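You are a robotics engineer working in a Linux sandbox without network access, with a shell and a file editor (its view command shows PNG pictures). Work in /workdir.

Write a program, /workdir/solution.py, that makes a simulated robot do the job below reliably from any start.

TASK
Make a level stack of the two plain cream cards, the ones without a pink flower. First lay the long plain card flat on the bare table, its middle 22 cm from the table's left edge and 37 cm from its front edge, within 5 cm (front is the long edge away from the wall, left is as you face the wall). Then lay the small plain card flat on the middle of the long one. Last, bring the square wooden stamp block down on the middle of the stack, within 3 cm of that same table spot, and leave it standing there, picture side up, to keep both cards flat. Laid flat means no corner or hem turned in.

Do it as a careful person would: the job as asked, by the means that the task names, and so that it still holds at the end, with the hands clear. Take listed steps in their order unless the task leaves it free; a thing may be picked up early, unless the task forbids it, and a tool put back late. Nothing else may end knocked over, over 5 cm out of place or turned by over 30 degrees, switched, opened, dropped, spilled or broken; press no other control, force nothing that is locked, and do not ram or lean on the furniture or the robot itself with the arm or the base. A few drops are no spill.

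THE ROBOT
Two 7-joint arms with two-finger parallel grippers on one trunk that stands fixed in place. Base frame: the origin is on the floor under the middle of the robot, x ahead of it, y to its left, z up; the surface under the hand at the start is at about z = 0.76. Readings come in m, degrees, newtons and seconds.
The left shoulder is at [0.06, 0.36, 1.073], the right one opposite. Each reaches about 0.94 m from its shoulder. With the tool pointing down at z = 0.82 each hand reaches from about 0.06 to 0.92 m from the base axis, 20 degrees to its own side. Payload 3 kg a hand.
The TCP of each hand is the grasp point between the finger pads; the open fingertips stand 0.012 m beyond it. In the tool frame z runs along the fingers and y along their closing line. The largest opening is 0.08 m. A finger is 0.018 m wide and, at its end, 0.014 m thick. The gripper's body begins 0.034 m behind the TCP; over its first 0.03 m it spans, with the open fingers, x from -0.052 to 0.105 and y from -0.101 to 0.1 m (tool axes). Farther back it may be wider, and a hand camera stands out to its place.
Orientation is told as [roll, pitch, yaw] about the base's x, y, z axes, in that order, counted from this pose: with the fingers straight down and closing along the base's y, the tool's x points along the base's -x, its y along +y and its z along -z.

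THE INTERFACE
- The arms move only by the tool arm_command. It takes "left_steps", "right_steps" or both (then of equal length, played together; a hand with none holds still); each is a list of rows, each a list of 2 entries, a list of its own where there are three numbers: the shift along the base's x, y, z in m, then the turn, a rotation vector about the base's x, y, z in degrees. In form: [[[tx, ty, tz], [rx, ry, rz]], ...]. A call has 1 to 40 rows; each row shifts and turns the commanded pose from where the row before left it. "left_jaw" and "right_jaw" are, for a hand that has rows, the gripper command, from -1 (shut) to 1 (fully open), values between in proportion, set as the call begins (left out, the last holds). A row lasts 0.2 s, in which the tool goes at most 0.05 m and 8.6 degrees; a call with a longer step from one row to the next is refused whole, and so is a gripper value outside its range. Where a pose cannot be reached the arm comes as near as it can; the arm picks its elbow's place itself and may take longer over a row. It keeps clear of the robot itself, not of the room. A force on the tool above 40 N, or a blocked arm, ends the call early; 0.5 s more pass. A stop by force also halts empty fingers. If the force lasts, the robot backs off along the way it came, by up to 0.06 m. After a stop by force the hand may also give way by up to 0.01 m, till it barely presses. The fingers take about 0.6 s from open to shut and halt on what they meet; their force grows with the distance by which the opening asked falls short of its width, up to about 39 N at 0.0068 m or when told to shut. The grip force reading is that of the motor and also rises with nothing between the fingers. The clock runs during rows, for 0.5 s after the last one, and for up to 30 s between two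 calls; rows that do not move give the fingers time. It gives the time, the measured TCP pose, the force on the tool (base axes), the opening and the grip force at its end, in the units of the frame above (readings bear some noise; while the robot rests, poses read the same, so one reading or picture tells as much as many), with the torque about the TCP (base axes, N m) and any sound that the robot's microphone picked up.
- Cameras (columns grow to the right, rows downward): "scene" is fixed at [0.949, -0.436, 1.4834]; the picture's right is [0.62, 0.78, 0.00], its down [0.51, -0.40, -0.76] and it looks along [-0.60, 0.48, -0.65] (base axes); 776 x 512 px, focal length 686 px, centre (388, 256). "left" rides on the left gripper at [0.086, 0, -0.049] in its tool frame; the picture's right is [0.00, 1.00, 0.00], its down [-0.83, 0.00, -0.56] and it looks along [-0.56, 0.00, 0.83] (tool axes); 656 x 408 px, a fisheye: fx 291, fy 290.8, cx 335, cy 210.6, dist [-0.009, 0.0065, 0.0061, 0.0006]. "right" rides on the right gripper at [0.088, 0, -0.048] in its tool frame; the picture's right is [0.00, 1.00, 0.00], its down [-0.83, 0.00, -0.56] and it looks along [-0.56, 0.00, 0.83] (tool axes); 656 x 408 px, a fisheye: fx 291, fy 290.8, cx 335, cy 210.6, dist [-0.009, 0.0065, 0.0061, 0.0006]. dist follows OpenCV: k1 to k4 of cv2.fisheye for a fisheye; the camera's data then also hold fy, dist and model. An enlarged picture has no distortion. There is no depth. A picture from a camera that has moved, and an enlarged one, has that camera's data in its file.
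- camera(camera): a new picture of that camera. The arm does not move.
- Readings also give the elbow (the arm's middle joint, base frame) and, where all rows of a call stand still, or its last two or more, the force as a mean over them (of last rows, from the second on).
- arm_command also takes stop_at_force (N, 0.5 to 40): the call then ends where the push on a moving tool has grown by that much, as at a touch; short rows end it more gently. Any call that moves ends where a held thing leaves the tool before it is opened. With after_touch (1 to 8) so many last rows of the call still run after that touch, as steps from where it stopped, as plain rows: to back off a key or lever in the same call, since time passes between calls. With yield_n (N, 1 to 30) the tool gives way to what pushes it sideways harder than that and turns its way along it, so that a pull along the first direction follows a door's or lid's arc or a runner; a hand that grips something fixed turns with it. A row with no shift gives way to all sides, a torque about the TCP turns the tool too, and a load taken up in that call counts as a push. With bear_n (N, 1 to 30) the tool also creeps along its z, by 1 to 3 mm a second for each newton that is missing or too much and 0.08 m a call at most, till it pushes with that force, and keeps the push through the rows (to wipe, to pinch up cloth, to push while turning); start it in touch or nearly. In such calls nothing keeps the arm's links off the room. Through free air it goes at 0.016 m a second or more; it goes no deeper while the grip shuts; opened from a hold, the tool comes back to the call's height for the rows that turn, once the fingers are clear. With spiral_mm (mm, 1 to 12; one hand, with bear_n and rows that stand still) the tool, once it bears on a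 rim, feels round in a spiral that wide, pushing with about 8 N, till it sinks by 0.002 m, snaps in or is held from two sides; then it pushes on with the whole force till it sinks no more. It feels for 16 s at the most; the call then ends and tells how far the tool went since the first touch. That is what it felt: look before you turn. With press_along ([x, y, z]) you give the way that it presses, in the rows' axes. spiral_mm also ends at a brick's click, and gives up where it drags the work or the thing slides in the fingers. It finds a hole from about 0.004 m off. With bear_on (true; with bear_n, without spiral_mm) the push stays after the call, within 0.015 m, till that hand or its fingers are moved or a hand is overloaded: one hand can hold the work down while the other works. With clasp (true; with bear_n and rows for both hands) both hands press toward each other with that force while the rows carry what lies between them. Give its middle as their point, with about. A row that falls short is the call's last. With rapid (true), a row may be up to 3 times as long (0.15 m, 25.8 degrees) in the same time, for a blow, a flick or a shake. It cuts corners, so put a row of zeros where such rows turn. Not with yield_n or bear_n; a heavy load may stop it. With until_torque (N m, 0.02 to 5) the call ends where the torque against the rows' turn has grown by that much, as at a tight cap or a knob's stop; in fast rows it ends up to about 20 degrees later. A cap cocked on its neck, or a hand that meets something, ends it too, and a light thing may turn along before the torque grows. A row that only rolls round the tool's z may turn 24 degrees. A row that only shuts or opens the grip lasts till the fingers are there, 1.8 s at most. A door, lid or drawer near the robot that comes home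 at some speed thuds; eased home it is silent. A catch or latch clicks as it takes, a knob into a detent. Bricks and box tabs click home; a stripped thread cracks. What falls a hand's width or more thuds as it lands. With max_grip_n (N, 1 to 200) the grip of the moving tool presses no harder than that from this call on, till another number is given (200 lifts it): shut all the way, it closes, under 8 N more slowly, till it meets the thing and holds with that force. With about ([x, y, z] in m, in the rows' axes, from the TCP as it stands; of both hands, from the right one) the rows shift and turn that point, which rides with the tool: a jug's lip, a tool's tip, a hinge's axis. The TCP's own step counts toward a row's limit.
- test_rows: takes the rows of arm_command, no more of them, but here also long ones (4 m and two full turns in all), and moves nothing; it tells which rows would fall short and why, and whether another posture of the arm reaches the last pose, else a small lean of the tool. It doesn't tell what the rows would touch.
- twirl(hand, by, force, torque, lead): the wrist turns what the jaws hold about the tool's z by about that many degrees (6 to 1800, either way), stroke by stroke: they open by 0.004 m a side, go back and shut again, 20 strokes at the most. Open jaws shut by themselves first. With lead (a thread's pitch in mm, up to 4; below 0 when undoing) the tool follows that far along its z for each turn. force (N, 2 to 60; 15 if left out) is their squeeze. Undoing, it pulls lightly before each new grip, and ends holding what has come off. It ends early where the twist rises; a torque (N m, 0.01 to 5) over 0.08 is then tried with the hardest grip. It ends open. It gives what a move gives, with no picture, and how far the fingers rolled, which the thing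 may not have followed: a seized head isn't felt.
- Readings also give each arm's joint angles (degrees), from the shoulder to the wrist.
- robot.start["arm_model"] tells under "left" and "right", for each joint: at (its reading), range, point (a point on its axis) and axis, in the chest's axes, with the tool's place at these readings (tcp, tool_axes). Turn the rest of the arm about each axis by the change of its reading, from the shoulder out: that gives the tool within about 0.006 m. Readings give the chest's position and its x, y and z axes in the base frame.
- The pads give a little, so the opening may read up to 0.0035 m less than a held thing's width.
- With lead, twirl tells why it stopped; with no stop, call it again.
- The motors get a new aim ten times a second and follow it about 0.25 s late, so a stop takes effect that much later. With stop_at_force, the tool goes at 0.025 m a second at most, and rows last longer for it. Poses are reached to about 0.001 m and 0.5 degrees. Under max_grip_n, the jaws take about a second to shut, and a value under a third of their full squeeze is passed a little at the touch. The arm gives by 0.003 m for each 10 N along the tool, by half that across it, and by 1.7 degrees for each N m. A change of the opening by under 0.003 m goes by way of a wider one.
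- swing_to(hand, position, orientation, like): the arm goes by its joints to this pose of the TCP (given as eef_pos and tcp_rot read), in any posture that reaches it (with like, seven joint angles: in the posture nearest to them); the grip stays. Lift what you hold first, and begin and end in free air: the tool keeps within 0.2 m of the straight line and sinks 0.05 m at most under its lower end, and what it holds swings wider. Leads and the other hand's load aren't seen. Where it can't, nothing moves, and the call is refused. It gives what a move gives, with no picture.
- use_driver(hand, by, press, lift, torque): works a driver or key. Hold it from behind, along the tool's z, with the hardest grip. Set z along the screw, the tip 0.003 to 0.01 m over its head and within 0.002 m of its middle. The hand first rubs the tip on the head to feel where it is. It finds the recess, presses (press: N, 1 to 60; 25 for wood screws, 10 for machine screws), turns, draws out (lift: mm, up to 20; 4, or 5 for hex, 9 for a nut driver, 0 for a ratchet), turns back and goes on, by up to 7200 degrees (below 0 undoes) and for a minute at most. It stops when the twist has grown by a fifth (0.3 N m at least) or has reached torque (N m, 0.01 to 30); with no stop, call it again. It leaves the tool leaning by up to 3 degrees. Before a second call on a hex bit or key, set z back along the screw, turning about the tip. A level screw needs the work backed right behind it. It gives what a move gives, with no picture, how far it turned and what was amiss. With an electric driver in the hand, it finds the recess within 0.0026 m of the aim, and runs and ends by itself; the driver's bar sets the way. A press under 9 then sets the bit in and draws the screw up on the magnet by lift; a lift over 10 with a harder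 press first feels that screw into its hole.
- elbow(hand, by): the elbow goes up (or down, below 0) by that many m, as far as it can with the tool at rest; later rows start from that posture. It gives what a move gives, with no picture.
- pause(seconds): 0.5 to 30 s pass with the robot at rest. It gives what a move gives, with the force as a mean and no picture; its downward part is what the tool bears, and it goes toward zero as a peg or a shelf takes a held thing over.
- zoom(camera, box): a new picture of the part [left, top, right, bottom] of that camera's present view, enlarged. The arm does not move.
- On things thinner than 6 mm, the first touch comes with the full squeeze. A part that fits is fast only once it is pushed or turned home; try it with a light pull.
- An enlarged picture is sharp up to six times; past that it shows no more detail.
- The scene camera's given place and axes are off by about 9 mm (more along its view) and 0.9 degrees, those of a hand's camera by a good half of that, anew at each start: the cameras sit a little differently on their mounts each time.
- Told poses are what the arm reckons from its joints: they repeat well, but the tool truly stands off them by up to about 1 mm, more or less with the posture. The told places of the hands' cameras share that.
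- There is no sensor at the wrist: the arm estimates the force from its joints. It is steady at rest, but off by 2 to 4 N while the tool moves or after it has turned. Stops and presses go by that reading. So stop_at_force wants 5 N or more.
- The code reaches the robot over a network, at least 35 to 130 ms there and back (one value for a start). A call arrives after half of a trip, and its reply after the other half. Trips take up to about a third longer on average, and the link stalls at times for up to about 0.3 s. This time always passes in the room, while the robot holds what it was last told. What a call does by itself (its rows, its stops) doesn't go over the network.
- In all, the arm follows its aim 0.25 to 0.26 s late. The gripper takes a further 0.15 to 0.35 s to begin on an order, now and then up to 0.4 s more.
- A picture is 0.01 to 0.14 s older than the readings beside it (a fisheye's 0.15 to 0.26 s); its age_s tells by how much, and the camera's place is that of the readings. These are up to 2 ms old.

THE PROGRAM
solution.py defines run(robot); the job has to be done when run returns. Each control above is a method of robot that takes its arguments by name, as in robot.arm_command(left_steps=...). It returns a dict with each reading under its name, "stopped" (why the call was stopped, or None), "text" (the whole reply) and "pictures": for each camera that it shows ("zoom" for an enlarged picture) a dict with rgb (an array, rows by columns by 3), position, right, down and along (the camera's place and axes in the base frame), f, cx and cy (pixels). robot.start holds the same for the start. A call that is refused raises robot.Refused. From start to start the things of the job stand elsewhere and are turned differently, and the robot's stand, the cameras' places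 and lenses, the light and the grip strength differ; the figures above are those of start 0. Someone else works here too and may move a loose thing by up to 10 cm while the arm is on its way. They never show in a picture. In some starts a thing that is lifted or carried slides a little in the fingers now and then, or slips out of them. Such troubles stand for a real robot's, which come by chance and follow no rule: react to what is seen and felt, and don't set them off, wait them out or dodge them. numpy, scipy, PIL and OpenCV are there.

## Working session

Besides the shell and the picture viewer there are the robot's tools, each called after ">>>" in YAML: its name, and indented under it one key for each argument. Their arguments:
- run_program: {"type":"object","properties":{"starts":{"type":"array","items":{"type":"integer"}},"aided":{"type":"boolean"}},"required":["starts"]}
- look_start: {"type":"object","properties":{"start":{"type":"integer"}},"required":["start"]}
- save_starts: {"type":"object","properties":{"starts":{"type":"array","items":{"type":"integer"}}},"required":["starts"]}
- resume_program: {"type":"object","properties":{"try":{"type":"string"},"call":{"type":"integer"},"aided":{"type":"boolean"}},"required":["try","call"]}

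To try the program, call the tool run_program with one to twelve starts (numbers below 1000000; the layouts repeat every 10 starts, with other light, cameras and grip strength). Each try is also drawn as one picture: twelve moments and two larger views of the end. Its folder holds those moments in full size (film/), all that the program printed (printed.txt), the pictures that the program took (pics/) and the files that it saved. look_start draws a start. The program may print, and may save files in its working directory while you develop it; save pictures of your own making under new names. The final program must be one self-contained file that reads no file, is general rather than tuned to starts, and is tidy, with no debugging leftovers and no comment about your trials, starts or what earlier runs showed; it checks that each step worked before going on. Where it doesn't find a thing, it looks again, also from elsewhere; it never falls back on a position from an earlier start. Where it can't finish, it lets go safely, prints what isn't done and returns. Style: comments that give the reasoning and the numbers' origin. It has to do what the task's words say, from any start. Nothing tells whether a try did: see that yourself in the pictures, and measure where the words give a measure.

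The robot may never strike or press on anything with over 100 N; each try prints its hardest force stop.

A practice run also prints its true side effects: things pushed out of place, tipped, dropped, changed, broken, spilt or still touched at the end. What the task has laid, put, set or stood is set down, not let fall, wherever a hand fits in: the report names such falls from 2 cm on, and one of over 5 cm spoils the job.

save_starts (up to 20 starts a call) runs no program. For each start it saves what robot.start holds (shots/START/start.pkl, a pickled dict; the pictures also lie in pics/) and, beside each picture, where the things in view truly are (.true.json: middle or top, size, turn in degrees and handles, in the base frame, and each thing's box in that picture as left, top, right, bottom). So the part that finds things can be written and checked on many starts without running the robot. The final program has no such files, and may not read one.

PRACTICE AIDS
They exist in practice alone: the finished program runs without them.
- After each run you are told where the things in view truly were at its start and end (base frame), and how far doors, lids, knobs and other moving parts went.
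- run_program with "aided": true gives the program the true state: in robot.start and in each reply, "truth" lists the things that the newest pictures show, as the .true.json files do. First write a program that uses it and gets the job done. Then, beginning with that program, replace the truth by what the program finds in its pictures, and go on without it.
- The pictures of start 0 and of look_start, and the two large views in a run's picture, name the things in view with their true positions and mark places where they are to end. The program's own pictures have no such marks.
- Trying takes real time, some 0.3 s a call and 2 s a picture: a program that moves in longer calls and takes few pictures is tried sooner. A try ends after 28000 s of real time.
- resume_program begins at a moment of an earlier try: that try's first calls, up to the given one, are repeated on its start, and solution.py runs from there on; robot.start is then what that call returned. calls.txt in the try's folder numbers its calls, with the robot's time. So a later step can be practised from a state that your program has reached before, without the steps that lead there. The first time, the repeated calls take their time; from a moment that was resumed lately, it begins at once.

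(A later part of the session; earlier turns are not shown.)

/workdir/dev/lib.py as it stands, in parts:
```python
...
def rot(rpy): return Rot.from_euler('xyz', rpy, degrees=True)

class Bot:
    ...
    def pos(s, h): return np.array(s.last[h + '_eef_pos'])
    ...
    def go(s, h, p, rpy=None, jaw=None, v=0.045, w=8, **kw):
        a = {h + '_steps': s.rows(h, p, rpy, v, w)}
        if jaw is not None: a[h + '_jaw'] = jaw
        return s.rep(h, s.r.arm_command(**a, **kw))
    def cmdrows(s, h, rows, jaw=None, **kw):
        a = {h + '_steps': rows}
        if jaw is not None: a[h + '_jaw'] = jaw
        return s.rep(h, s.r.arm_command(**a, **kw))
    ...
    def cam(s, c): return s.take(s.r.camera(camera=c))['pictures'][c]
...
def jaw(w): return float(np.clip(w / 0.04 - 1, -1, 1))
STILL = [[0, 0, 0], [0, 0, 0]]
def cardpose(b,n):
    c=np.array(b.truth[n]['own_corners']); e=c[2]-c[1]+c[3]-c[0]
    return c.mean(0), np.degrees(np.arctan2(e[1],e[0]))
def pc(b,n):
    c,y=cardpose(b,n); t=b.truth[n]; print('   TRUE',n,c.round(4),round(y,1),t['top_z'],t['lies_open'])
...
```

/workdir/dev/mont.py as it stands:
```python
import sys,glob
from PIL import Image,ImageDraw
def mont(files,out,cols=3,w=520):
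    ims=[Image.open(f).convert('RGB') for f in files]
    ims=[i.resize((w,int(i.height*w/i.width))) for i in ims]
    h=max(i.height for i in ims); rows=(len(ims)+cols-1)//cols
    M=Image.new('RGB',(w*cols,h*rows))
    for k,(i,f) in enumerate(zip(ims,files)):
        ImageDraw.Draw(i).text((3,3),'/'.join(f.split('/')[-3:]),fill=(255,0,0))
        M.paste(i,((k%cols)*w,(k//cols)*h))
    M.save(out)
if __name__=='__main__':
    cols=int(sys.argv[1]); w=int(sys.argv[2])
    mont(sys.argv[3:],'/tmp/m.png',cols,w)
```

>>> run_program:
  starts: [0,1,2,3,4,5,6,7,8,9]
  aided: true

```text
start 0: the program ran to its end; ended at 17 s after 15 calls; force stops 0; side effects: none; picture: runs/007_start0/film.png
truly, at the start (base frame, m): blank card middle [0.37, 0.03, 0.76], its own corners [[0.261, 0.07, 0.76], [0.264, -0.018, 0.76], [0.479, -0.01, 0.76], [0.476, 0.078, 0.76]], 100% lying open; table left side top [0.58, 0.18, 0.76], turned -90.0 degrees; paper offcut middle [0.35, -0.13, 0.76], its own corners [[0.304, -0.094, 0.76], [0.297, -0.154, 0.76], [0.396, -0.166, 0.76], [0.403, -0.106, 0.76]], 100% lying open; rose rubber stamp middle [0.283, -0.388, 0.771], turned 108.0 degrees; porcelain palette middle [0.679, -0.265, 0.771], turned -55.0 degrees; stamped flower card middle [0.643, -0.421, 0.763], its own corners [[0.535, -0.378, 0.763], [0.536, -0.467, 0.763], [0.752, -0.465, 0.763], [0.751, -0.376, 0.763]], 100% lying open; cutting mat middle [0.701, -0.35, 0.761], turned -90.0 degrees; white lamp head middle [0.796, 0.034, 1.188], turned to -0.0 degrees (shut 0.0, open 35.0); green ink pad lid middle [0.762, 0.24, 0.774], turned -94.0 degrees; green ink pad middle [0.762, 0.24, 0.767], turned -94.0 degrees; blue ink pad lid middle [0.762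, 0.335, 0.774], turned -88.0 degrees; pink ink pad lid middle [0.762, 0.145, 0.774], turned -87.0 degrees; blue ink pad middle [0.762, 0.335, 0.767], turned -88.0 degrees; pink ink pad middle [0.762, 0.145, 0.767], turned -87.0 degrees; water brush head middle [0.719, -0.471, 0.77], turned -178.0 degrees
truly, at the end (base frame, m): blank card middle [0.37, 0.03, 0.76], its own corners [[0.261, 0.07, 0.76], [0.264, -0.018, 0.76], [0.479, -0.01, 0.76], [0.476, 0.078, 0.76]], 100% lying open; table left side top [0.58, 0.18, 0.76], turned -90.0 degrees; paper offcut middle [0.35, -0.129, 0.76], its own corners [[0.304, -0.093, 0.76], [0.297, -0.153, 0.76], [0.396, -0.165, 0.76], [0.403, -0.105, 0.76]], 100% lying open; rose rubber stamp middle [0.283, -0.388, 0.771], turned 108.0 degrees; porcelain palette middle [0.679, -0.265, 0.771], turned -55.0 degrees; stamped flower card middle [0.643, -0.421, 0.763], its own corners [[0.535, -0.378, 0.763], [0.536, -0.467, 0.763], [0.752, -0.465, 0.763], [0.751, -0.376, 0.763]], 100% lying open; cutting mat middle [0.701, -0.35, 0.761], turned -90.0 degrees
truly, parts that move: white lamp head turns from 0 (shut) to 35 (open) degrees: -0 at the start, -0 to -0 on the way, -0 at the end

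start 1: the program ran to its end; ended at 17 s after 15 calls; force stops 0; side effects: none; picture: runs/007_start1/film.png
truly, at the start (base frame, m): blank card middle [0.42, 0.08, 0.76], its own corners [[0.311, 0.12, 0.76], [0.314, 0.032, 0.76], [0.529, 0.04, 0.76], [0.526, 0.128, 0.76]], 100% lying open; table left side top [0.63, 0.23, 0.76], turned -90.0 degrees; paper offcut middle [0.4, -0.08, 0.76], its own corners [[0.354, -0.044, 0.76], [0.347, -0.104, 0.76], [0.446, -0.116, 0.76], [0.453, -0.056, 0.76]], 100% lying open; rose rubber stamp middle [0.351, -0.195, 0.771], turned 66.0 degrees; porcelain palette middle [0.729, -0.215, 0.771], turned -55.0 degrees; cutting mat middle [0.751, -0.3, 0.761], turned -90.0 degrees; white lamp head middle [0.846, 0.084, 1.188], turned to -0.0 degrees (shut 0.0, open 35.0); stamped flower card middle [0.693, -0.371, 0.763], its own corners [[0.585, -0.328, 0.763], [0.586, -0.417, 0.763], [0.802, -0.415, 0.763], [0.801, -0.326, 0.763]], 100% lying open; water brush head middle [0.769, -0.421, 0.77], turned -178.0 degrees; green ink pad lid middle [0.812, 0.29, 0.774], turned -94.0 degrees; pink ink pad lid middle [0.812, 0.195, 0.774], turned -87.0 degrees; green ink pad middle [0.812, 0.29, 0.767], turned -94.0 degrees; pink ink pad middle [0.812, 0.195, 0.767], turned -87.0 degrees; water brush middle [0.771, -0.491, 0.77], turned -178.0 degrees; blue ink pad lid middle [0.812, 0.385, 0.774], turned -88.0 degrees
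truly, at the end (base frame, m): blank card middle [0.42, 0.08, 0.76], its own corners [[0.311, 0.12, 0.76], [0.314, 0.032, 0.76], [0.529, 0.04, 0.76], [0.526, 0.128, 0.76]], 100% lying open; table left side top [0.63, 0.23, 0.76], turned -90.0 degrees; paper offcut middle [0.4, -0.08, 0.76], its own corners [[0.354, -0.045, 0.76], [0.347, -0.104, 0.76], [0.447, -0.115, 0.76], [0.453, -0.057, 0.76]], 100% lying open; rose rubber stamp middle [0.351, -0.195, 0.771], turned 66.0 degrees; porcelain palette middle [0.729, -0.215, 0.771], turned -55.0 degrees; stamped flower card middle [0.693, -0.371, 0.763], its own corners [[0.585, -0.328, 0.763], [0.586, -0.417, 0.763], [0.802, -0.415, 0.763], [0.801, -0.326, 0.763]], 100% lying open; cutting mat middle [0.751, -0.3, 0.761], turned -90.0 degrees
truly, parts that move: white lamp head turns from 0 (shut) to 35 (open) degrees: -0 at the start, -0 to -0 on the way, -0 at the end

start 2: the program ran to its end; ended at 18 s after 15 calls; force stops 0; side effects: none; picture: runs/007_start2/film.png
truly, at the start (base frame, m): blank card middle [0.37, -0.02, 0.76], its own corners [[0.261, 0.02, 0.76], [0.264, -0.068, 0.76], [0.479, -0.061, 0.76], [0.476, 0.028, 0.76]], 100% lying open; table left side top [0.58, 0.13, 0.76], turned -90.0 degrees; paper offcut middle [0.35, -0.18, 0.76], its own corners [[0.304, -0.144, 0.76], [0.297, -0.204, 0.76], [0.396, -0.216, 0.76], [0.403, -0.156, 0.76]], 100% lying open; rose rubber stamp middle [0.355, -0.335, 0.771], turned 117.0 degrees; porcelain palette middle [0.679, -0.316, 0.771], turned -55.0 degrees; green ink pad lid middle [0.762, 0.19, 0.774], turned -94.0 degrees; cutting mat middle [0.701, -0.4, 0.761], turned -90.0 degrees; green ink pad middle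 [0.762, 0.19, 0.767], turned -94.0 degrees; blue ink pad lid middle [0.762, 0.285, 0.774], turned -88.0 degrees; stamped flower card middle [0.643, -0.472, 0.763], its own corners [[0.535, -0.428, 0.763], [0.536, -0.517, 0.763], [0.752, -0.515, 0.763], [0.751, -0.427, 0.763]], 100% lying open; blue ink pad middle [0.762, 0.285, 0.767], turned -88.0 degrees; pink ink pad lid middle [0.762, 0.095, 0.774], turned -87.0 degrees; pink ink pad middle [0.762, 0.095, 0.767], turned -87.0 degrees; orange ink cap middle [0.925, 0.212, 0.822], turned -85.0 degrees; purple ink cap middle [0.925, 0.178, 0.822], turned -88.0 degrees; yellow ink cap middle [0.925, 0.246, 0.822], turned -98.0 degrees
truly, at the end (base frame, m): blank card middle [0.37, -0.02, 0.76], its own corners [[0.261, 0.02, 0.76], [0.264, -0.068, 0.76], [0.479, -0.061, 0.76], [0.476, 0.028, 0.76]], 100% lying open; table left side top [0.58, 0.13, 0.76], turned -90.0 degrees; paper offcut middle [0.35, -0.179, 0.76], its own corners [[0.305, -0.143, 0.76], [0.296, -0.202, 0.76], [0.396, -0.215, 0.76], [0.403, -0.157, 0.76]], 100% lying open; rose rubber stamp middle [0.355, -0.335, 0.771], turned 117.0 degrees; porcelain palette middle [0.679, -0.316, 0.771], turned -55.0 degrees; stamped flower card middle [0.643, -0.472, 0.763], its own corners [[0.535, -0.428, 0.763], [0.536, -0.517, 0.763], [0.752, -0.515, 0.763], [0.751, -0.427, 0.763]], 100% lying open; cutting mat middle [0.701, -0.4, 0.761], turned -90.0 degrees

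start 3: the program ran to its end; ended at 16 s after 15 calls; force stops 0; side effects: none; picture: runs/007_start3/film.png
truly, at the start (base frame, m): blank card middle [0.37, -0.07, 0.76], its own corners [[0.261, -0.03, 0.76], [0.264, -0.118, 0.76], [0.479, -0.111, 0.76], [0.476, -0.022, 0.76]], 100% lying open; table left side top [0.58, 0.08, 0.76], turned -90.0 degrees; paper offcut middle [0.35, -0.23, 0.76], its own corners [[0.304, -0.194, 0.76], [0.297, -0.254, 0.76], [0.396, -0.266, 0.76], [0.403, -0.206, 0.76]], 100% lying open; rose rubber stamp middle [0.359, -0.367, 0.771], turned -149.0 degrees; white lamp head middle [0.796, -0.066, 1.188], turned to -0.0 degrees (shut 0.0, open 35.0); green ink pad lid middle [0.762, 0.14, 0.774], turned -94.0 degrees; porcelain palette middle [0.679, -0.366, 0.771], turned -55.0 degrees; pink ink pad lid middle [0.762, 0.045, 0.774], turned -87.0 degrees; green ink pad middle [0.762, 0.14, 0.767], turned -94.0 degrees; pink ink pad middle [0.762, 0.045, 0.767], turned -87.0 degrees; blue ink pad lid middle [0.762, 0.235, 0.774], turned -88.0 degrees; blue ink pad middle [0.762, 0.235, 0.767], turned -88.0 degrees; cutting mat middle [0.701, -0.45, 0.761], turned -90.0 degrees; purple ink cap middle [0.925, 0.128, 0.822], turned -88.0 degrees; blue ink cap middle [0.925, 0.094, 0.822], turned -97.0 degrees; orange ink cap middle [0.925, 0.162, 0.822], turned -85.0 degrees
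truly, at the end (base frame, m): blank card middle [0.37, -0.07, 0.76], its own corners [[0.261, -0.03, 0.76], [0.264, -0.118, 0.76], [0.479, -0.111, 0.76], [0.476, -0.022, 0.76]], 100% lying open; table left side top [0.58, 0.08, 0.76], turned -90.0 degrees; paper offcut middle [0.35, -0.23, 0.76], its own corners [[0.305, -0.194, 0.76], [0.297, -0.253, 0.76], [0.397, -0.264, 0.76], [0.404, -0.208, 0.76]], 100% lying open; rose rubber stamp middle [0.359, -0.367, 0.771], turned -149.0 degrees; porcelain palette middle [0.679, -0.366, 0.771], turned -55.0 degrees; stamped flower card middle [0.643, -0.522, 0.763], its own corners [[0.535, -0.478, 0.763], [0.536, -0.567, 0.763], [0.752, -0.565, 0.763], [0.751, -0.477, 0.763]], 100% lying open; cutting mat middle [0.701, -0.45, 0.761], turned -90.0 degrees
truly, parts that move: white lamp head turns from 0 (shut) to 35 (open) degrees: -0 at the start, -0 to -0 on the way, -0 at the end

start 4: the program ran to its end; ended at 18 s after 15 calls; force stops 0; side effects: none; picture: runs/007_start4/film.png
truly, at the start (base frame, m): blank card middle [0.37, 0.03, 0.76], its own corners [[0.261, 0.07, 0.76], [0.264, -0.018, 0.76], [0.479, -0.011, 0.76], [0.476, 0.078, 0.76]], 100% lying open; table left side top [0.58, 0.18, 0.76], turned -90.0 degrees; paper offcut middle [0.35, -0.13, 0.76], its own corners [[0.304, -0.094, 0.76], [0.297, -0.154, 0.76], [0.396, -0.166, 0.76], [0.403, -0.106, 0.76]], 100% lying open; rose rubber stamp middle [0.423, -0.442, 0.771], turned -9.0 degrees; porcelain palette middle [0.679, -0.266, 0.771], turned -55.0 degrees; cutting mat middle [0.701, -0.35, 0.761], turned -90.0 degrees; stamped flower card middle [0.643, -0.422, 0.763], its own corners [[0.535, -0.378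, 0.763], [0.536, -0.467, 0.763], [0.752, -0.465, 0.763], [0.751, -0.377, 0.763]], 100% lying open; pink ink pad lid middle [0.762, 0.145, 0.774], turned -87.0 degrees; green ink pad lid middle [0.762, 0.24, 0.774], turned -94.0 degrees; pink ink pad middle [0.762, 0.145, 0.767], turned -87.0 degrees; green ink pad middle [0.762, 0.24, 0.767], turned -94.0 degrees; water brush head middle [0.718, -0.471, 0.77], turned -178.0 degrees; blue ink pad lid middle [0.762, 0.335, 0.774], turned -88.0 degrees; blue ink pad middle [0.762, 0.335, 0.767], turned -88.0 degrees; water brush middle [0.721, -0.541, 0.77], turned -178.0 degrees
truly, at the end (base frame, m): blank card middle [0.37, 0.03, 0.76], its own corners [[0.261, 0.07, 0.76], [0.264, -0.018, 0.76], [0.479, -0.011, 0.76], [0.476, 0.078, 0.76]], 100% lying open; table left side top [0.58, 0.18, 0.76], turned -90.0 degrees; paper offcut middle [0.35, -0.13, 0.76], its own corners [[0.304, -0.094, 0.76], [0.297, -0.154, 0.76], [0.396, -0.166, 0.76], [0.403, -0.106, 0.76]], 100% lying open; rose rubber stamp middle [0.423, -0.442, 0.771], turned -9.0 degrees; porcelain palette middle [0.679, -0.266, 0.771], turned -55.0 degrees; stamped flower card middle [0.643, -0.422, 0.763], its own corners [[0.535, -0.378, 0.763], [0.536, -0.467, 0.763], [0.752, -0.465, 0.763], [0.751, -0.377, 0.763]], 100% lying open; cutting mat middle [0.701, -0.35, 0.761], turned -90.0 degrees

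start 5: the program ran to its end; ended at 16 s after 15 calls; force stops 0; side effects: none; picture: runs/007_start5/film.png
truly, at the start (base frame, m): blank card middle [0.42, 0.08, 0.76], its own corners [[0.311, 0.12, 0.76], [0.314, 0.032, 0.76], [0.529, 0.039, 0.76], [0.526, 0.128, 0.76]], 100% lying open; table left side top [0.63, 0.23, 0.76], turned -90.0 degrees; paper offcut middle [0.4, -0.08, 0.76], its own corners [[0.354, -0.044, 0.76], [0.347, -0.104, 0.76], [0.446, -0.116, 0.76], [0.453, -0.056, 0.76]], 100% lying open; rose rubber stamp middle [0.287, -0.27, 0.771], turned 0.0 degrees; blue ink pad lid middle [0.812, 0.385, 0.774], turned -88.0 degrees; blue ink pad middle [0.812, 0.385, 0.767], turned -88.0 degrees; green ink pad lid middle [0.812, 0.29, 0.774], turned -94.0 degrees; green ink pad middle [0.812, 0.29, 0.767], turned -94.0 degrees; porcelain palette middle [0.729, -0.216, 0.771], turned -55.0 degrees; pink ink pad lid middle [0.812, 0.195, 0.774], turned -87.0 degrees; pink ink pad middle [0.812, 0.195, 0.767], turned -87.0 degrees; stamped flower card middle [0.693, -0.372, 0.763], its own corners [[0.585, -0.328, 0.763], [0.586, -0.417, 0.763], [0.802, -0.415, 0.763], [0.801, -0.327, 0.763]], 100% lying open; cutting mat middle [0.751, -0.3, 0.761], turned -90.0 degrees
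truly, at the end (base frame, m): blank card middle [0.42, 0.08, 0.76], its own corners [[0.311, 0.12, 0.76], [0.314, 0.032, 0.76], [0.529, 0.039, 0.76], [0.526, 0.128, 0.76]], 100% lying open; table left side top [0.63, 0.23, 0.76], turned -90.0 degrees; paper offcut middle [0.4, -0.078, 0.76], its own corners [[0.354, -0.042, 0.76], [0.346, -0.102, 0.76], [0.446, -0.114, 0.76], [0.452, -0.058, 0.76]], 100% lying open; rose rubber stamp middle [0.287, -0.27, 0.771], turned 0.0 degrees; porcelain palette middle [0.729, -0.216, 0.771], turned -55.0 degrees; stamped flower card middle [0.693, -0.372, 0.763], its own corners [[0.585, -0.328, 0.763], [0.586, -0.417, 0.763], [0.802, -0.415, 0.763], [0.801, -0.327, 0.763]], 100% lying open; cutting mat middle [0.751, -0.3, 0.761], turned -90.0 degrees

start 6: the program ran to its end; ended at 21 s after 17 calls; force stops 0; side effects: none; picture: runs/007_start6/film.png
truly, at the start (base frame, m): blank card middle [0.42, -0.02, 0.76], its own corners [[0.311, 0.02, 0.76], [0.314, -0.068, 0.76], [0.529, -0.061, 0.76], [0.526, 0.028, 0.76]], 100% lying open; table left side top [0.63, 0.13, 0.76], turned -90.0 degrees; paper offcut middle [0.4, -0.18, 0.76], its own corners [[0.354, -0.144, 0.76], [0.347, -0.204, 0.76], [0.446, -0.216, 0.76], [0.453, -0.156, 0.76]], 100% lying open; rose rubber stamp middle [0.293, -0.375, 0.771], turned -132.0 degrees; porcelain palette middle [0.729, -0.316, 0.771], turned -55.0 degrees; blue ink pad lid middle [0.812, 0.285, 0.774], turned -88.0 degrees; green ink pad lid middle [0.812, 0.19, 0.774], turned -94.0 degrees; blue ink pad middle [0.812, 0.285, 0.767], turned -88.0 degrees; green ink pad middle [0.812, 0.19, 0.767], turned -94.0 degrees; cutting mat middle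 [0.751, -0.4, 0.761], turned -90.0 degrees; stamped flower card middle [0.693, -0.472, 0.763], its own corners [[0.585, -0.428, 0.763], [0.586, -0.517, 0.763], [0.802, -0.515, 0.763], [0.801, -0.427, 0.763]], 100% lying open; pink ink pad lid middle [0.812, 0.095, 0.774], turned -87.0 degrees; pink ink pad middle [0.812, 0.095, 0.767], turned -87.0 degrees; yellow ink cap middle [0.975, 0.246, 0.822], turned -98.0 degrees; red ink cap middle [0.975, 0.28, 0.822], turned -84.0 degrees
truly, at the end (base frame, m): blank card middle [0.42, -0.02, 0.76], its own corners [[0.311, 0.02, 0.76], [0.314, -0.068, 0.76], [0.529, -0.061, 0.76], [0.526, 0.028, 0.76]], 100% lying open; table left side top [0.63, 0.13, 0.76], turned -90.0 degrees; paper offcut middle [0.4, -0.18, 0.76], its own corners [[0.354, -0.144, 0.76], [0.347, -0.204, 0.76], [0.446, -0.216, 0.76], [0.453, -0.156, 0.76]], 100% lying open; rose rubber stamp middle [0.293, -0.375, 0.771], turned -132.0 degrees; porcelain palette middle [0.729, -0.316, 0.771], turned -55.0 degrees; stamped flower card middle [0.693, -0.472, 0.763], its own corners [[0.585, -0.428, 0.763], [0.586, -0.517, 0.763], [0.802, -0.515, 0.763], [0.801, -0.427, 0.763]], 100% lying open; cutting mat middle [0.751, -0.4, 0.761], turned -90.0 degrees

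start 7: the program ran to its end; ended at 17 s after 15 calls; force stops 0; side effects: none; picture: runs/007_start7/film.png
truly, at the start (base frame, m): blank card middle [0.37, 0.03, 0.76], its own corners [[0.261, 0.07, 0.76], [0.264, -0.018, 0.76], [0.479, -0.011, 0.76], [0.476, 0.078, 0.76]], 100% lying open; table left side top [0.58, 0.18, 0.76], turned -90.0 degrees; paper offcut middle [0.35, -0.13, 0.76], its own corners [[0.304, -0.094, 0.76], [0.297, -0.154, 0.76], [0.396, -0.166, 0.76], [0.403, -0.106, 0.76]], 100% lying open; rose rubber stamp middle [0.339, -0.44, 0.771], turned 38.0 degrees; porcelain palette middle [0.679, -0.266, 0.771], turned -55.0 degrees; green ink pad lid middle [0.762, 0.24, 0.774], turned -94.0 degrees; white lamp head middle [0.796, 0.034, 1.188], turned to -0.0 degrees (shut 0.0, open 35.0); green ink pad middle [0.762, 0.24, 0.767], turned -94.0 degrees; cutting mat middle [0.701, -0.35, 0.761], turned -90.0 degrees; pink ink pad lid middle [0.762, 0.145, 0.774], turned -87.0 degrees; pink ink pad middle [0.762, 0.145, 0.767], turned -87.0 degrees; blue ink pad lid middle [0.762, 0.335, 0.774], turned -88.0 degrees; stamped flower card middle [0.643, -0.422, 0.763], its own corners [[0.535, -0.378, 0.763], [0.536, -0.467, 0.763], [0.752, -0.465, 0.763], [0.751, -0.377, 0.763]], 100% lying open; blue ink pad middle [0.762, 0.335, 0.767], turned -88.0 degrees; water brush head middle [0.718, -0.471, 0.77], turned -178.0 degrees; purple ink cap middle [0.925, 0.228, 0.822], turned -88.0 degrees
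truly, at the end (base frame, m): blank card middle [0.37, 0.03, 0.76], its own corners [[0.261, 0.07, 0.76], [0.264, -0.018, 0.76], [0.479, -0.011, 0.76], [0.476, 0.078, 0.76]], 100% lying open; table left side top [0.58, 0.18, 0.76], turned -90.0 degrees; paper offcut middle [0.35, -0.129, 0.76], its own corners [[0.305, -0.093, 0.76], [0.297, -0.153, 0.76], [0.396, -0.163, 0.76], [0.403, -0.109, 0.76]], 100% lying open; rose rubber stamp middle [0.339, -0.44, 0.771], turned 38.0 degrees; porcelain palette middle [0.679, -0.266, 0.771], turned -55.0 degrees; stamped flower card middle [0.643, -0.422, 0.763], its own corners [[0.535, -0.378, 0.763], [0.536, -0.467, 0.763], [0.752, -0.465, 0.763], [0.751, -0.377, 0.763]], 100% lying open; cutting mat middle [0.701, -0.35, 0.761], turned -90.0 degrees
truly, parts that move: white lamp head turns from 0 (shut) to 35 (open) degrees: -0 at the start, -0 to -0 on the way, -0 at the end

start 8: the program ran to its end; ended at 19 s after 15 calls; force stops 0; side effects: none; picture: runs/007_start8/film.png
truly, at the start (base frame, m): blank card middle [0.37, 0.13, 0.76], its own corners [[0.261, 0.17, 0.76], [0.264, 0.082, 0.76], [0.479, 0.09, 0.76], [0.476, 0.178, 0.76]], 100% lying open; table left side top [0.58, 0.28, 0.76], turned -90.0 degrees; paper offcut middle [0.35, -0.03, 0.76], its own corners [[0.304, 0.006, 0.76], [0.297, -0.054, 0.76], [0.396, -0.066, 0.76], [0.403, -0.006, 0.76]], 100% lying open; rose rubber stamp middle [0.232, -0.219, 0.771], turned -10.0 degrees; porcelain palette middle [0.679, -0.165, 0.771], turned -55.0 degrees; cutting mat middle [0.701, -0.25, 0.761], turned -90.0 degrees; white lamp head middle [0.796, 0.134, 1.188], turned to -0.0 degrees (shut 0.0, open 35.0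); stamped flower card middle [0.643, -0.321, 0.763], its own corners [[0.535, -0.278, 0.763], [0.536, -0.367, 0.763], [0.752, -0.365, 0.763], [0.751, -0.276, 0.763]], 100% lying open; pink ink pad lid middle [0.762, 0.245, 0.774], turned -87.0 degrees; pink ink pad middle [0.762, 0.245, 0.767], turned -87.0 degrees; green ink pad lid middle [0.762, 0.34, 0.774], turned -94.0 degrees; blue ink pad lid middle [0.762, 0.435, 0.774], turned -88.0 degrees; green ink pad middle [0.762, 0.34, 0.767], turned -94.0 degrees; blue ink pad middle [0.762, 0.435, 0.767], turned -88.0 degrees; water brush head middle [0.719, -0.371, 0.77], turned -178.0 degrees
truly, at the end (base frame, m): blank card middle [0.37, 0.13, 0.76], its own corners [[0.261, 0.17, 0.76], [0.264, 0.082, 0.76], [0.479, 0.09, 0.76], [0.476, 0.178, 0.76]], 100% lying open; table left side top [0.58, 0.28, 0.76], turned -90.0 degrees; paper offcut middle [0.35, -0.031, 0.76], its own corners [[0.304, 0.005, 0.76], [0.297, -0.054, 0.76], [0.396, -0.067, 0.76], [0.403, -0.007, 0.76]], 100% lying open; rose rubber stamp middle [0.232, -0.219, 0.771], turned -10.0 degrees; porcelain palette middle [0.679, -0.165, 0.771], turned -55.0 degrees; stamped flower card middle [0.643, -0.321, 0.763], its own corners [[0.535, -0.278, 0.763], [0.536, -0.367, 0.763], [0.752, -0.365, 0.763], [0.751, -0.276, 0.763]], 100% lying open; cutting mat middle [0.701, -0.25, 0.761], turned -90.0 degrees
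truly, parts that move: white lamp head turns from 0 (shut) to 35 (open) degrees: -0 at the start, -0 to -0 on the way, -0 at the end

start 9: the program ran to its end; ended at 22 s after 17 calls; force stops 0; side effects: none; picture: runs/007_start9/film.png
truly, at the start (base frame, m): blank card middle [0.37, 0.03, 0.76], its own corners [[0.261, 0.07, 0.76], [0.264, -0.018, 0.76], [0.479, -0.01, 0.76], [0.476, 0.078, 0.76]], 100% lying open; table left side top [0.58, 0.18, 0.76], turned -90.0 degrees; paper offcut middle [0.35, -0.13, 0.76], its own corners [[0.304, -0.094, 0.76], [0.297, -0.154, 0.76], [0.396, -0.166, 0.76], [0.403, -0.106, 0.76]], 100% lying open; rose rubber stamp middle [0.389, -0.207, 0.771], turned -15.0 degrees; white lamp head middle [0.796, 0.034, 1.188], turned to -0.0 degrees (shut 0.0, open 35.0); porcelain palette middle [0.679, -0.265, 0.771], turned -55.0 degrees; cutting mat middle [0.701, -0.35, 0.761], turned -90.0 degrees; stamped flower card middle [0.643, -0.421, 0.763], its own corners [[0.535, -0.378, 0.763], [0.536, -0.467, 0.763], [0.752, -0.465, 0.763], [0.751, -0.376, 0.763]], 100% lying open; pink ink pad lid middle [0.762, 0.145, 0.774], turned -87.0 degrees; pink ink pad middle [0.762, 0.145, 0.767], turned -87.0 degrees; blue ink pad lid middle [0.762, 0.335, 0.774], turned -88.0 degrees; green ink pad lid middle [0.762, 0.24, 0.774], turned -94.0 degrees; blue ink pad middle [0.762, 0.335, 0.767], turned -88.0 degrees; green ink pad middle [0.762, 0.24, 0.767], turned -94.0 degrees; water brush head middle [0.719, -0.471, 0.77], turned -178.0 degrees
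truly, at the end (base frame, m): blank card middle [0.37, 0.03, 0.76], its own corners [[0.261, 0.07, 0.76], [0.264, -0.018, 0.76], [0.479, -0.01, 0.76], [0.476, 0.078, 0.76]], 100% lying open; table left side top [0.58, 0.18, 0.76], turned -90.0 degrees; paper offcut middle [0.35, -0.131, 0.76], its own corners [[0.304, -0.099, 0.76], [0.298, -0.148, 0.76], [0.393, -0.169, 0.76], [0.403, -0.11, 0.76]], 99% lying open; rose rubber stamp middle [0.389, -0.207, 0.771], turned -15.0 degrees; porcelain palette middle [0.679, -0.265, 0.771], turned -55.0 degrees; stamped flower card middle [0.643, -0.421, 0.763], its own corners [[0.535, -0.378, 0.763], [0.536, -0.467, 0.763], [0.752, -0.465, 0.763], [0.751, -0.376, 0.763]], 100% lying open; cutting mat middle [0.701, -0.35, 0.761], turned -90.0 degrees
truly, parts that move: white lamp head turns from 0 (shut) to 35 (open) degrees: -0 at the start, -0 to -0 on the way, -0 at the end
```

```bash
cd /workdir; ds=$(ls -d runs/* | tail -10); for d in $ds; do grep -v '^t=' $d/log.txt | cut -c1-300; done;  python3 dev/mont.py 5 320 $(for d in $ds; do echo $d/after.png; done); cp /tmp/m.png /tmp/m1.png;  python3 dev/mont.py 5 320 $(for d in $ds; do echo $d/held.png; done)
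```

```text
RES 0 0 0.054  z 0.7727 rpy [0.3, 0.1, -7.0] [None, None] 0.0545 2.2 2.0 0.772 0.787 [0.781, 0.78, 0.781, 0.78]
RES 1 0.035 0.054  z 0.772 rpy [-0.1, 0.0, -7.0] [None, None] 0.0544 1.9 1.7 0.771 0.787 [0.772, 0.772, 0.776, 0.776]
RES 2 0.042 0.054  z 0.7727 rpy [0.2, -0.3, -6.8] [None, None] 0.0547 2.2 1.5 0.772 0.788 [0.769, 0.769, 0.776, 0.776]
RES 3 0.035 0.057  z 0.7727 rpy [0.3, -0.2, -6.9] [None, None] 0.0574 1.4 1.4 0.76 0.777 [0.771, 0.771, 0.776, 0.776]
RES 4 0 0.057  z 0.7724 rpy [0.1, 0.0, -6.9] [None, None] 0.0573 1.3 1.7 0.76 0.776 [0.776, 0.776, 0.776, 0.776]
RES 5 0.048 0.055  z 0.7721 rpy [0.0, 0.0, -6.9] [None, None] 0.0554 0.9 1.6 0.772 0.788 [0.761, 0.76, 0.777, 0.776]
RES 6 0 0.054 two z 0.7722 rpy [0.1, 0.0, -6.9] [' the held thing left the tool;', None, None, None] 0.0541 0.0 0.0 0.76 0.76 [0.76, 0.76, 0.76, 0.76]
RES 7 0.042 0.048  z 0.7725 rpy [0.0, -0.1, -7.2] [None, None] 0.0485 1.5 1.2 0.774 0.791 [0.766, 0.766, 0.777, 0.777]
RES 8 -0.042 0.054  z 0.7725 rpy [0.2, 0.1, -6.9] [None, None] 0.0527 1.6 1.7 0.775 0.791 [0.777, 0.777, 0.771, 0.77]
RES 9 -0.035 0.054 two z 0.7722 rpy [0.0, 0.0, -6.8] [None, None, None, None] 0.0542 0.0 0.0 0.76 0.76 [0.76, 0.76, 0.76, 0.76]
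```

View /tmp/m.png

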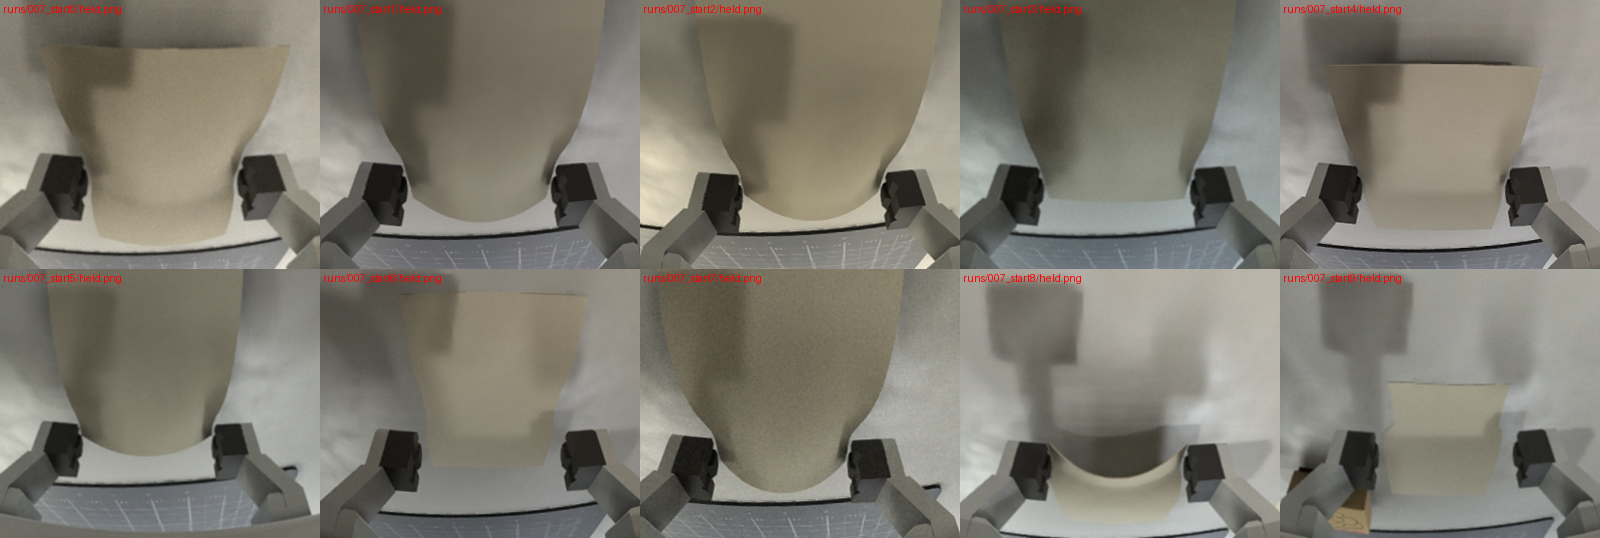

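View /tmp/m1.png

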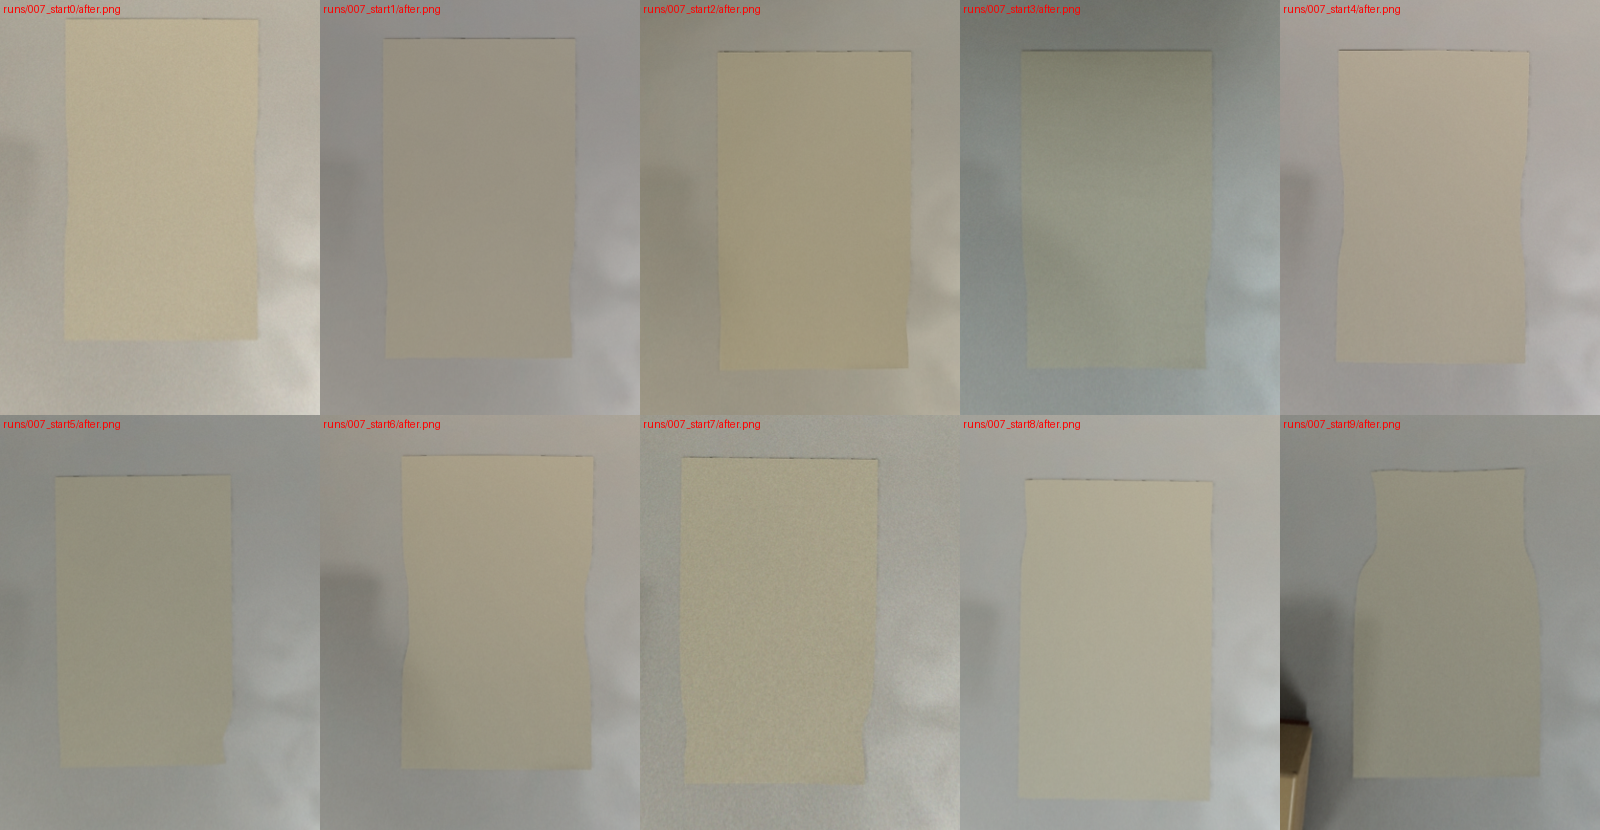

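```bash
cd /workdir; cat >> dev/lib.py <<'E'
def touch(b,h,c,yaw,w,pre):
    b.go(h,[c[0],c[1],0.80],[0,0,yaw],jaw=jaw(w))
    b.go(h,[c[0],c[1],0.777],[0,0,yaw],v=0.01)
    b.go(h,[c[0],c[1],0.766],[0,0,yaw],v=0.0008,stop_at_force=5)
    z=b.pos(h)[2]
    if pre: b.cmdrows(h,[[[0,0,-pre/2],[0,0,0]]]*2+[STILL]*2)
    return z
E
cat > dev/e7.py <<'E'
def run2(robot):
    b = Bot(robot)
    S,L='paper offcut','blank card'
    h='right'
    c,ys=cardpose(b,S); cl,yl=cardpose(b,L)
    b.go('left',[0.36,0.55,1.0])
    b.go(h,[c[0],c[1],0.9],[0,0,ys])
    touch(b,h,c,ys,0.02,0.0015)
    b.cmdrows(h,[[[0,0,0],[0,0,4]]]*8); b.cam(h); pc(b,S)
    for k in range(5):
        b.cmdrows(h,[[[0,0.005,0],[0,0,0]]]*5); b.cam(h); pc(b,S); pc(b,L)
    b.go(h,b.pos(h)+[0,0,0.1]); b.cam(h)
    # the other hand pins the long card
    c,ys=cardpose(b,S); cl,yl=cardpose(b,L)
    touch(b,h,c,ys,0.02,0.0015)
    b.cmdrows(h,[[[0,-0.005,0],[0,0,0]]]*20)
    p=cl+rot([0,0,yl]).apply([-0.07,0.02,0]); 
    b.go('left',[p[0],p[1]+0.05,0.9],[0,0,-90+yl],jaw=-1)
    touch(b,'left',p,yl-90,0.01,0.002)
    for k in range(5):
        b.cmdrows(h,[[[0.004,0.005,0],[0,0,0]]]*5); b.cam(h); pc(b,S); pc(b,L)
E
cat dev/lib.py dev/e7.py > solution.py
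```

```text
(no output)
```

>>> run_program:
  starts: [3]
  aided: true

```text
start 3: the program ran to its end; ended at 49 s after 40 calls; force stops 1, the hardest at 40 N; side effects: blank card is still touched; picture: runs/008_start3/film.png
truly, at the start (base frame, m): blank card middle [0.37, -0.07, 0.76], its own corners [[0.261, -0.03, 0.76], [0.264, -0.118, 0.76], [0.479, -0.111, 0.76], [0.476, -0.022, 0.76]], 100% lying open; table left side top [0.58, 0.08, 0.76], turned -90.0 degrees; paper offcut middle [0.35, -0.23, 0.76], its own corners [[0.304, -0.194, 0.76], [0.297, -0.254, 0.76], [0.396, -0.266, 0.76], [0.403, -0.206, 0.76]], 100% lying open; rose rubber stamp middle [0.359, -0.367, 0.771], turned -149.0 degrees; white lamp head middle [0.796, -0.066, 1.188], turned to -0.0 degrees (shut 0.0, open 35.0); green ink pad lid middle [0.762, 0.14, 0.774], turned -94.0 degrees; porcelain palette middle [0.679, -0.366, 0.771], turned -55.0 degrees; pink ink pad lid middle [0.762, 0.045, 0.774], turned -87.0 degrees; green ink pad middle [0.762, 0.14, 0.767], turned -94.0 degrees; pink ink pad middle [0.762, 0.045, 0.767], turned -87.0 degrees; blue ink pad lid middle [0.762, 0.235, 0.774], turned -88.0 degrees; blue ink pad middle [0.762, 0.235, 0.767], turned -88.0 degrees; cutting mat middle [0.701, -0.45, 0.761], turned -90.0 degrees; purple ink cap middle [0.925, 0.128, 0.822], turned -88.0 degrees; blue ink cap middle [0.925, 0.094, 0.822], turned -97.0 degrees; orange ink cap middle [0.925, 0.162, 0.822], turned -85.0 degrees
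truly, at the end (base frame, m): blank card middle [0.374, -0.058, 0.76], its own corners [[0.268, -0.007, 0.76], [0.263, -0.096, 0.76], [0.479, -0.108, 0.76], [0.484, -0.02, 0.76]], 100% lying open; table left side top [0.58, 0.08, 0.76], turned -90.0 degrees; paper offcut middle [0.416, -0.162, 0.76], its own corners [[0.361, -0.14, 0.76], [0.371, -0.199, 0.76], [0.47, -0.183, 0.76], [0.46, -0.124, 0.76]], 100% lying open; rose rubber stamp middle [0.359, -0.367, 0.771], turned -149.0 degrees; porcelain palette middle [0.679, -0.366, 0.771], turned -55.0 degrees; pink ink pad lid middle [0.762, 0.045, 0.774], turned -87.0 degrees; pink ink pad middle [0.762, 0.045, 0.767], turned -87.0 degrees; green ink pad lid middle [0.762, 0.14, 0.774], turned -94.0 degrees; green ink pad middle [0.762, 0.14, 0.767], turned -94.0 degrees; cutting mat middle [0.701, -0.45, 0.761], turned -90.0 degrees; stamped flower card middle [0.643, -0.522, 0.763], its own corners [[0.535, -0.478, 0.763], [0.536, -0.567, 0.763], [0.752, -0.565, 0.763], [0.751, -0.477, 0.763]], 100% lying open
truly, parts that move: white lamp head turns from 0 (shut) to 35 (open) degrees: -0 at the start, -0 to -0 on the way, -0 at the end
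```

```bash
cd /workdir; d=$(ls -d runs/* | tail -1); grep -v '^t=' $d/log.txt | cut -c1-200; grep 'stop=st' $d/log.txt | cut -c1-40,120-; python3 dev/mont.py 4 400 $(ls $d/pics/*right.png | tail -n +2)
```

```text
   TRUE paper offcut [ 0.349  -0.2305  0.76  ] 4.0 0.76 1.0
   TRUE paper offcut [ 0.3488 -0.2245  0.76  ] 4.0 0.76 1.0
   TRUE blank card [ 0.37   -0.0703  0.76  ] 2.0 0.76 1.0
   TRUE paper offcut [ 0.348  -0.2062  0.76  ] 3.7 0.76 1.0
   TRUE blank card [ 0.37   -0.0703  0.76  ] 2.0 0.76 1.0
   TRUE paper offcut [ 0.3478 -0.193   0.76  ] 3.5 0.76 1.0
   TRUE blank card [ 0.37   -0.0703  0.76  ] 2.0 0.76 1.0
   TRUE paper offcut [ 0.3478 -0.176   0.76  ] 3.5 0.76 1.0
   TRUE blank card [ 0.372  -0.0617  0.76  ] -1.2 0.76 1.0
   TRUE paper offcut [ 0.35   -0.1502  0.76  ] 3.7 0.76 1.0
   TRUE blank card [ 0.3728 -0.0578  0.76  ] -3.3 0.76 1.0
   TRUE paper offcut [ 0.3538 -0.2418  0.76  ] 5.5 0.76 1.0
   TRUE blank card [ 0.3735 -0.058   0.76  ] -3.4 0.76 1.0
   TRUE paper offcut [ 0.371  -0.2192  0.76  ] 6.6 0.76 1.0
   TRUE blank card [ 0.3735 -0.058   0.76  ] -3.4 0.76 1.0
   TRUE paper offcut [ 0.3898 -0.1962  0.76  ] 7.2 0.76 1.0
   TRUE blank card [ 0.3735 -0.058   0.76  ] -3.4 0.76 1.0
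   TRUE paper offcut [ 0.3975 -0.1838  0.76  ] 7.8 0.76 1.0
   TRUE blank card [ 0.3735 -0.0578  0.76  ] -3.3 0.76 1.0
   TRUE paper offcut [ 0.4155 -0.1615  0.76  ] 9.2 0.76 1.0
   TRUE blank card [ 0.3735 -0.0578  0.76  ] -3.3 0.76 1.0
t=9.5 right p=[0.3498, -0.2295, 0.7735] stop=stopped in row 7 (right hand): the force on the tool changed by as much as 
t=11.0 right p=[0.3496, -0.2296, 0.7735]stop=stopped in row 4 (right hand): the force on the tool passed its limit at 40
t=26.7 right p=[0.35, -0.1492, 0.7735] rtopped in row 7 (right hand): the force on the tool changed by as much as 
t=40.1 left p=[0.3037, -0.0335, 0.773] rop=stopped in row 7 (left hand): the force on the tool changed by as much as w
```

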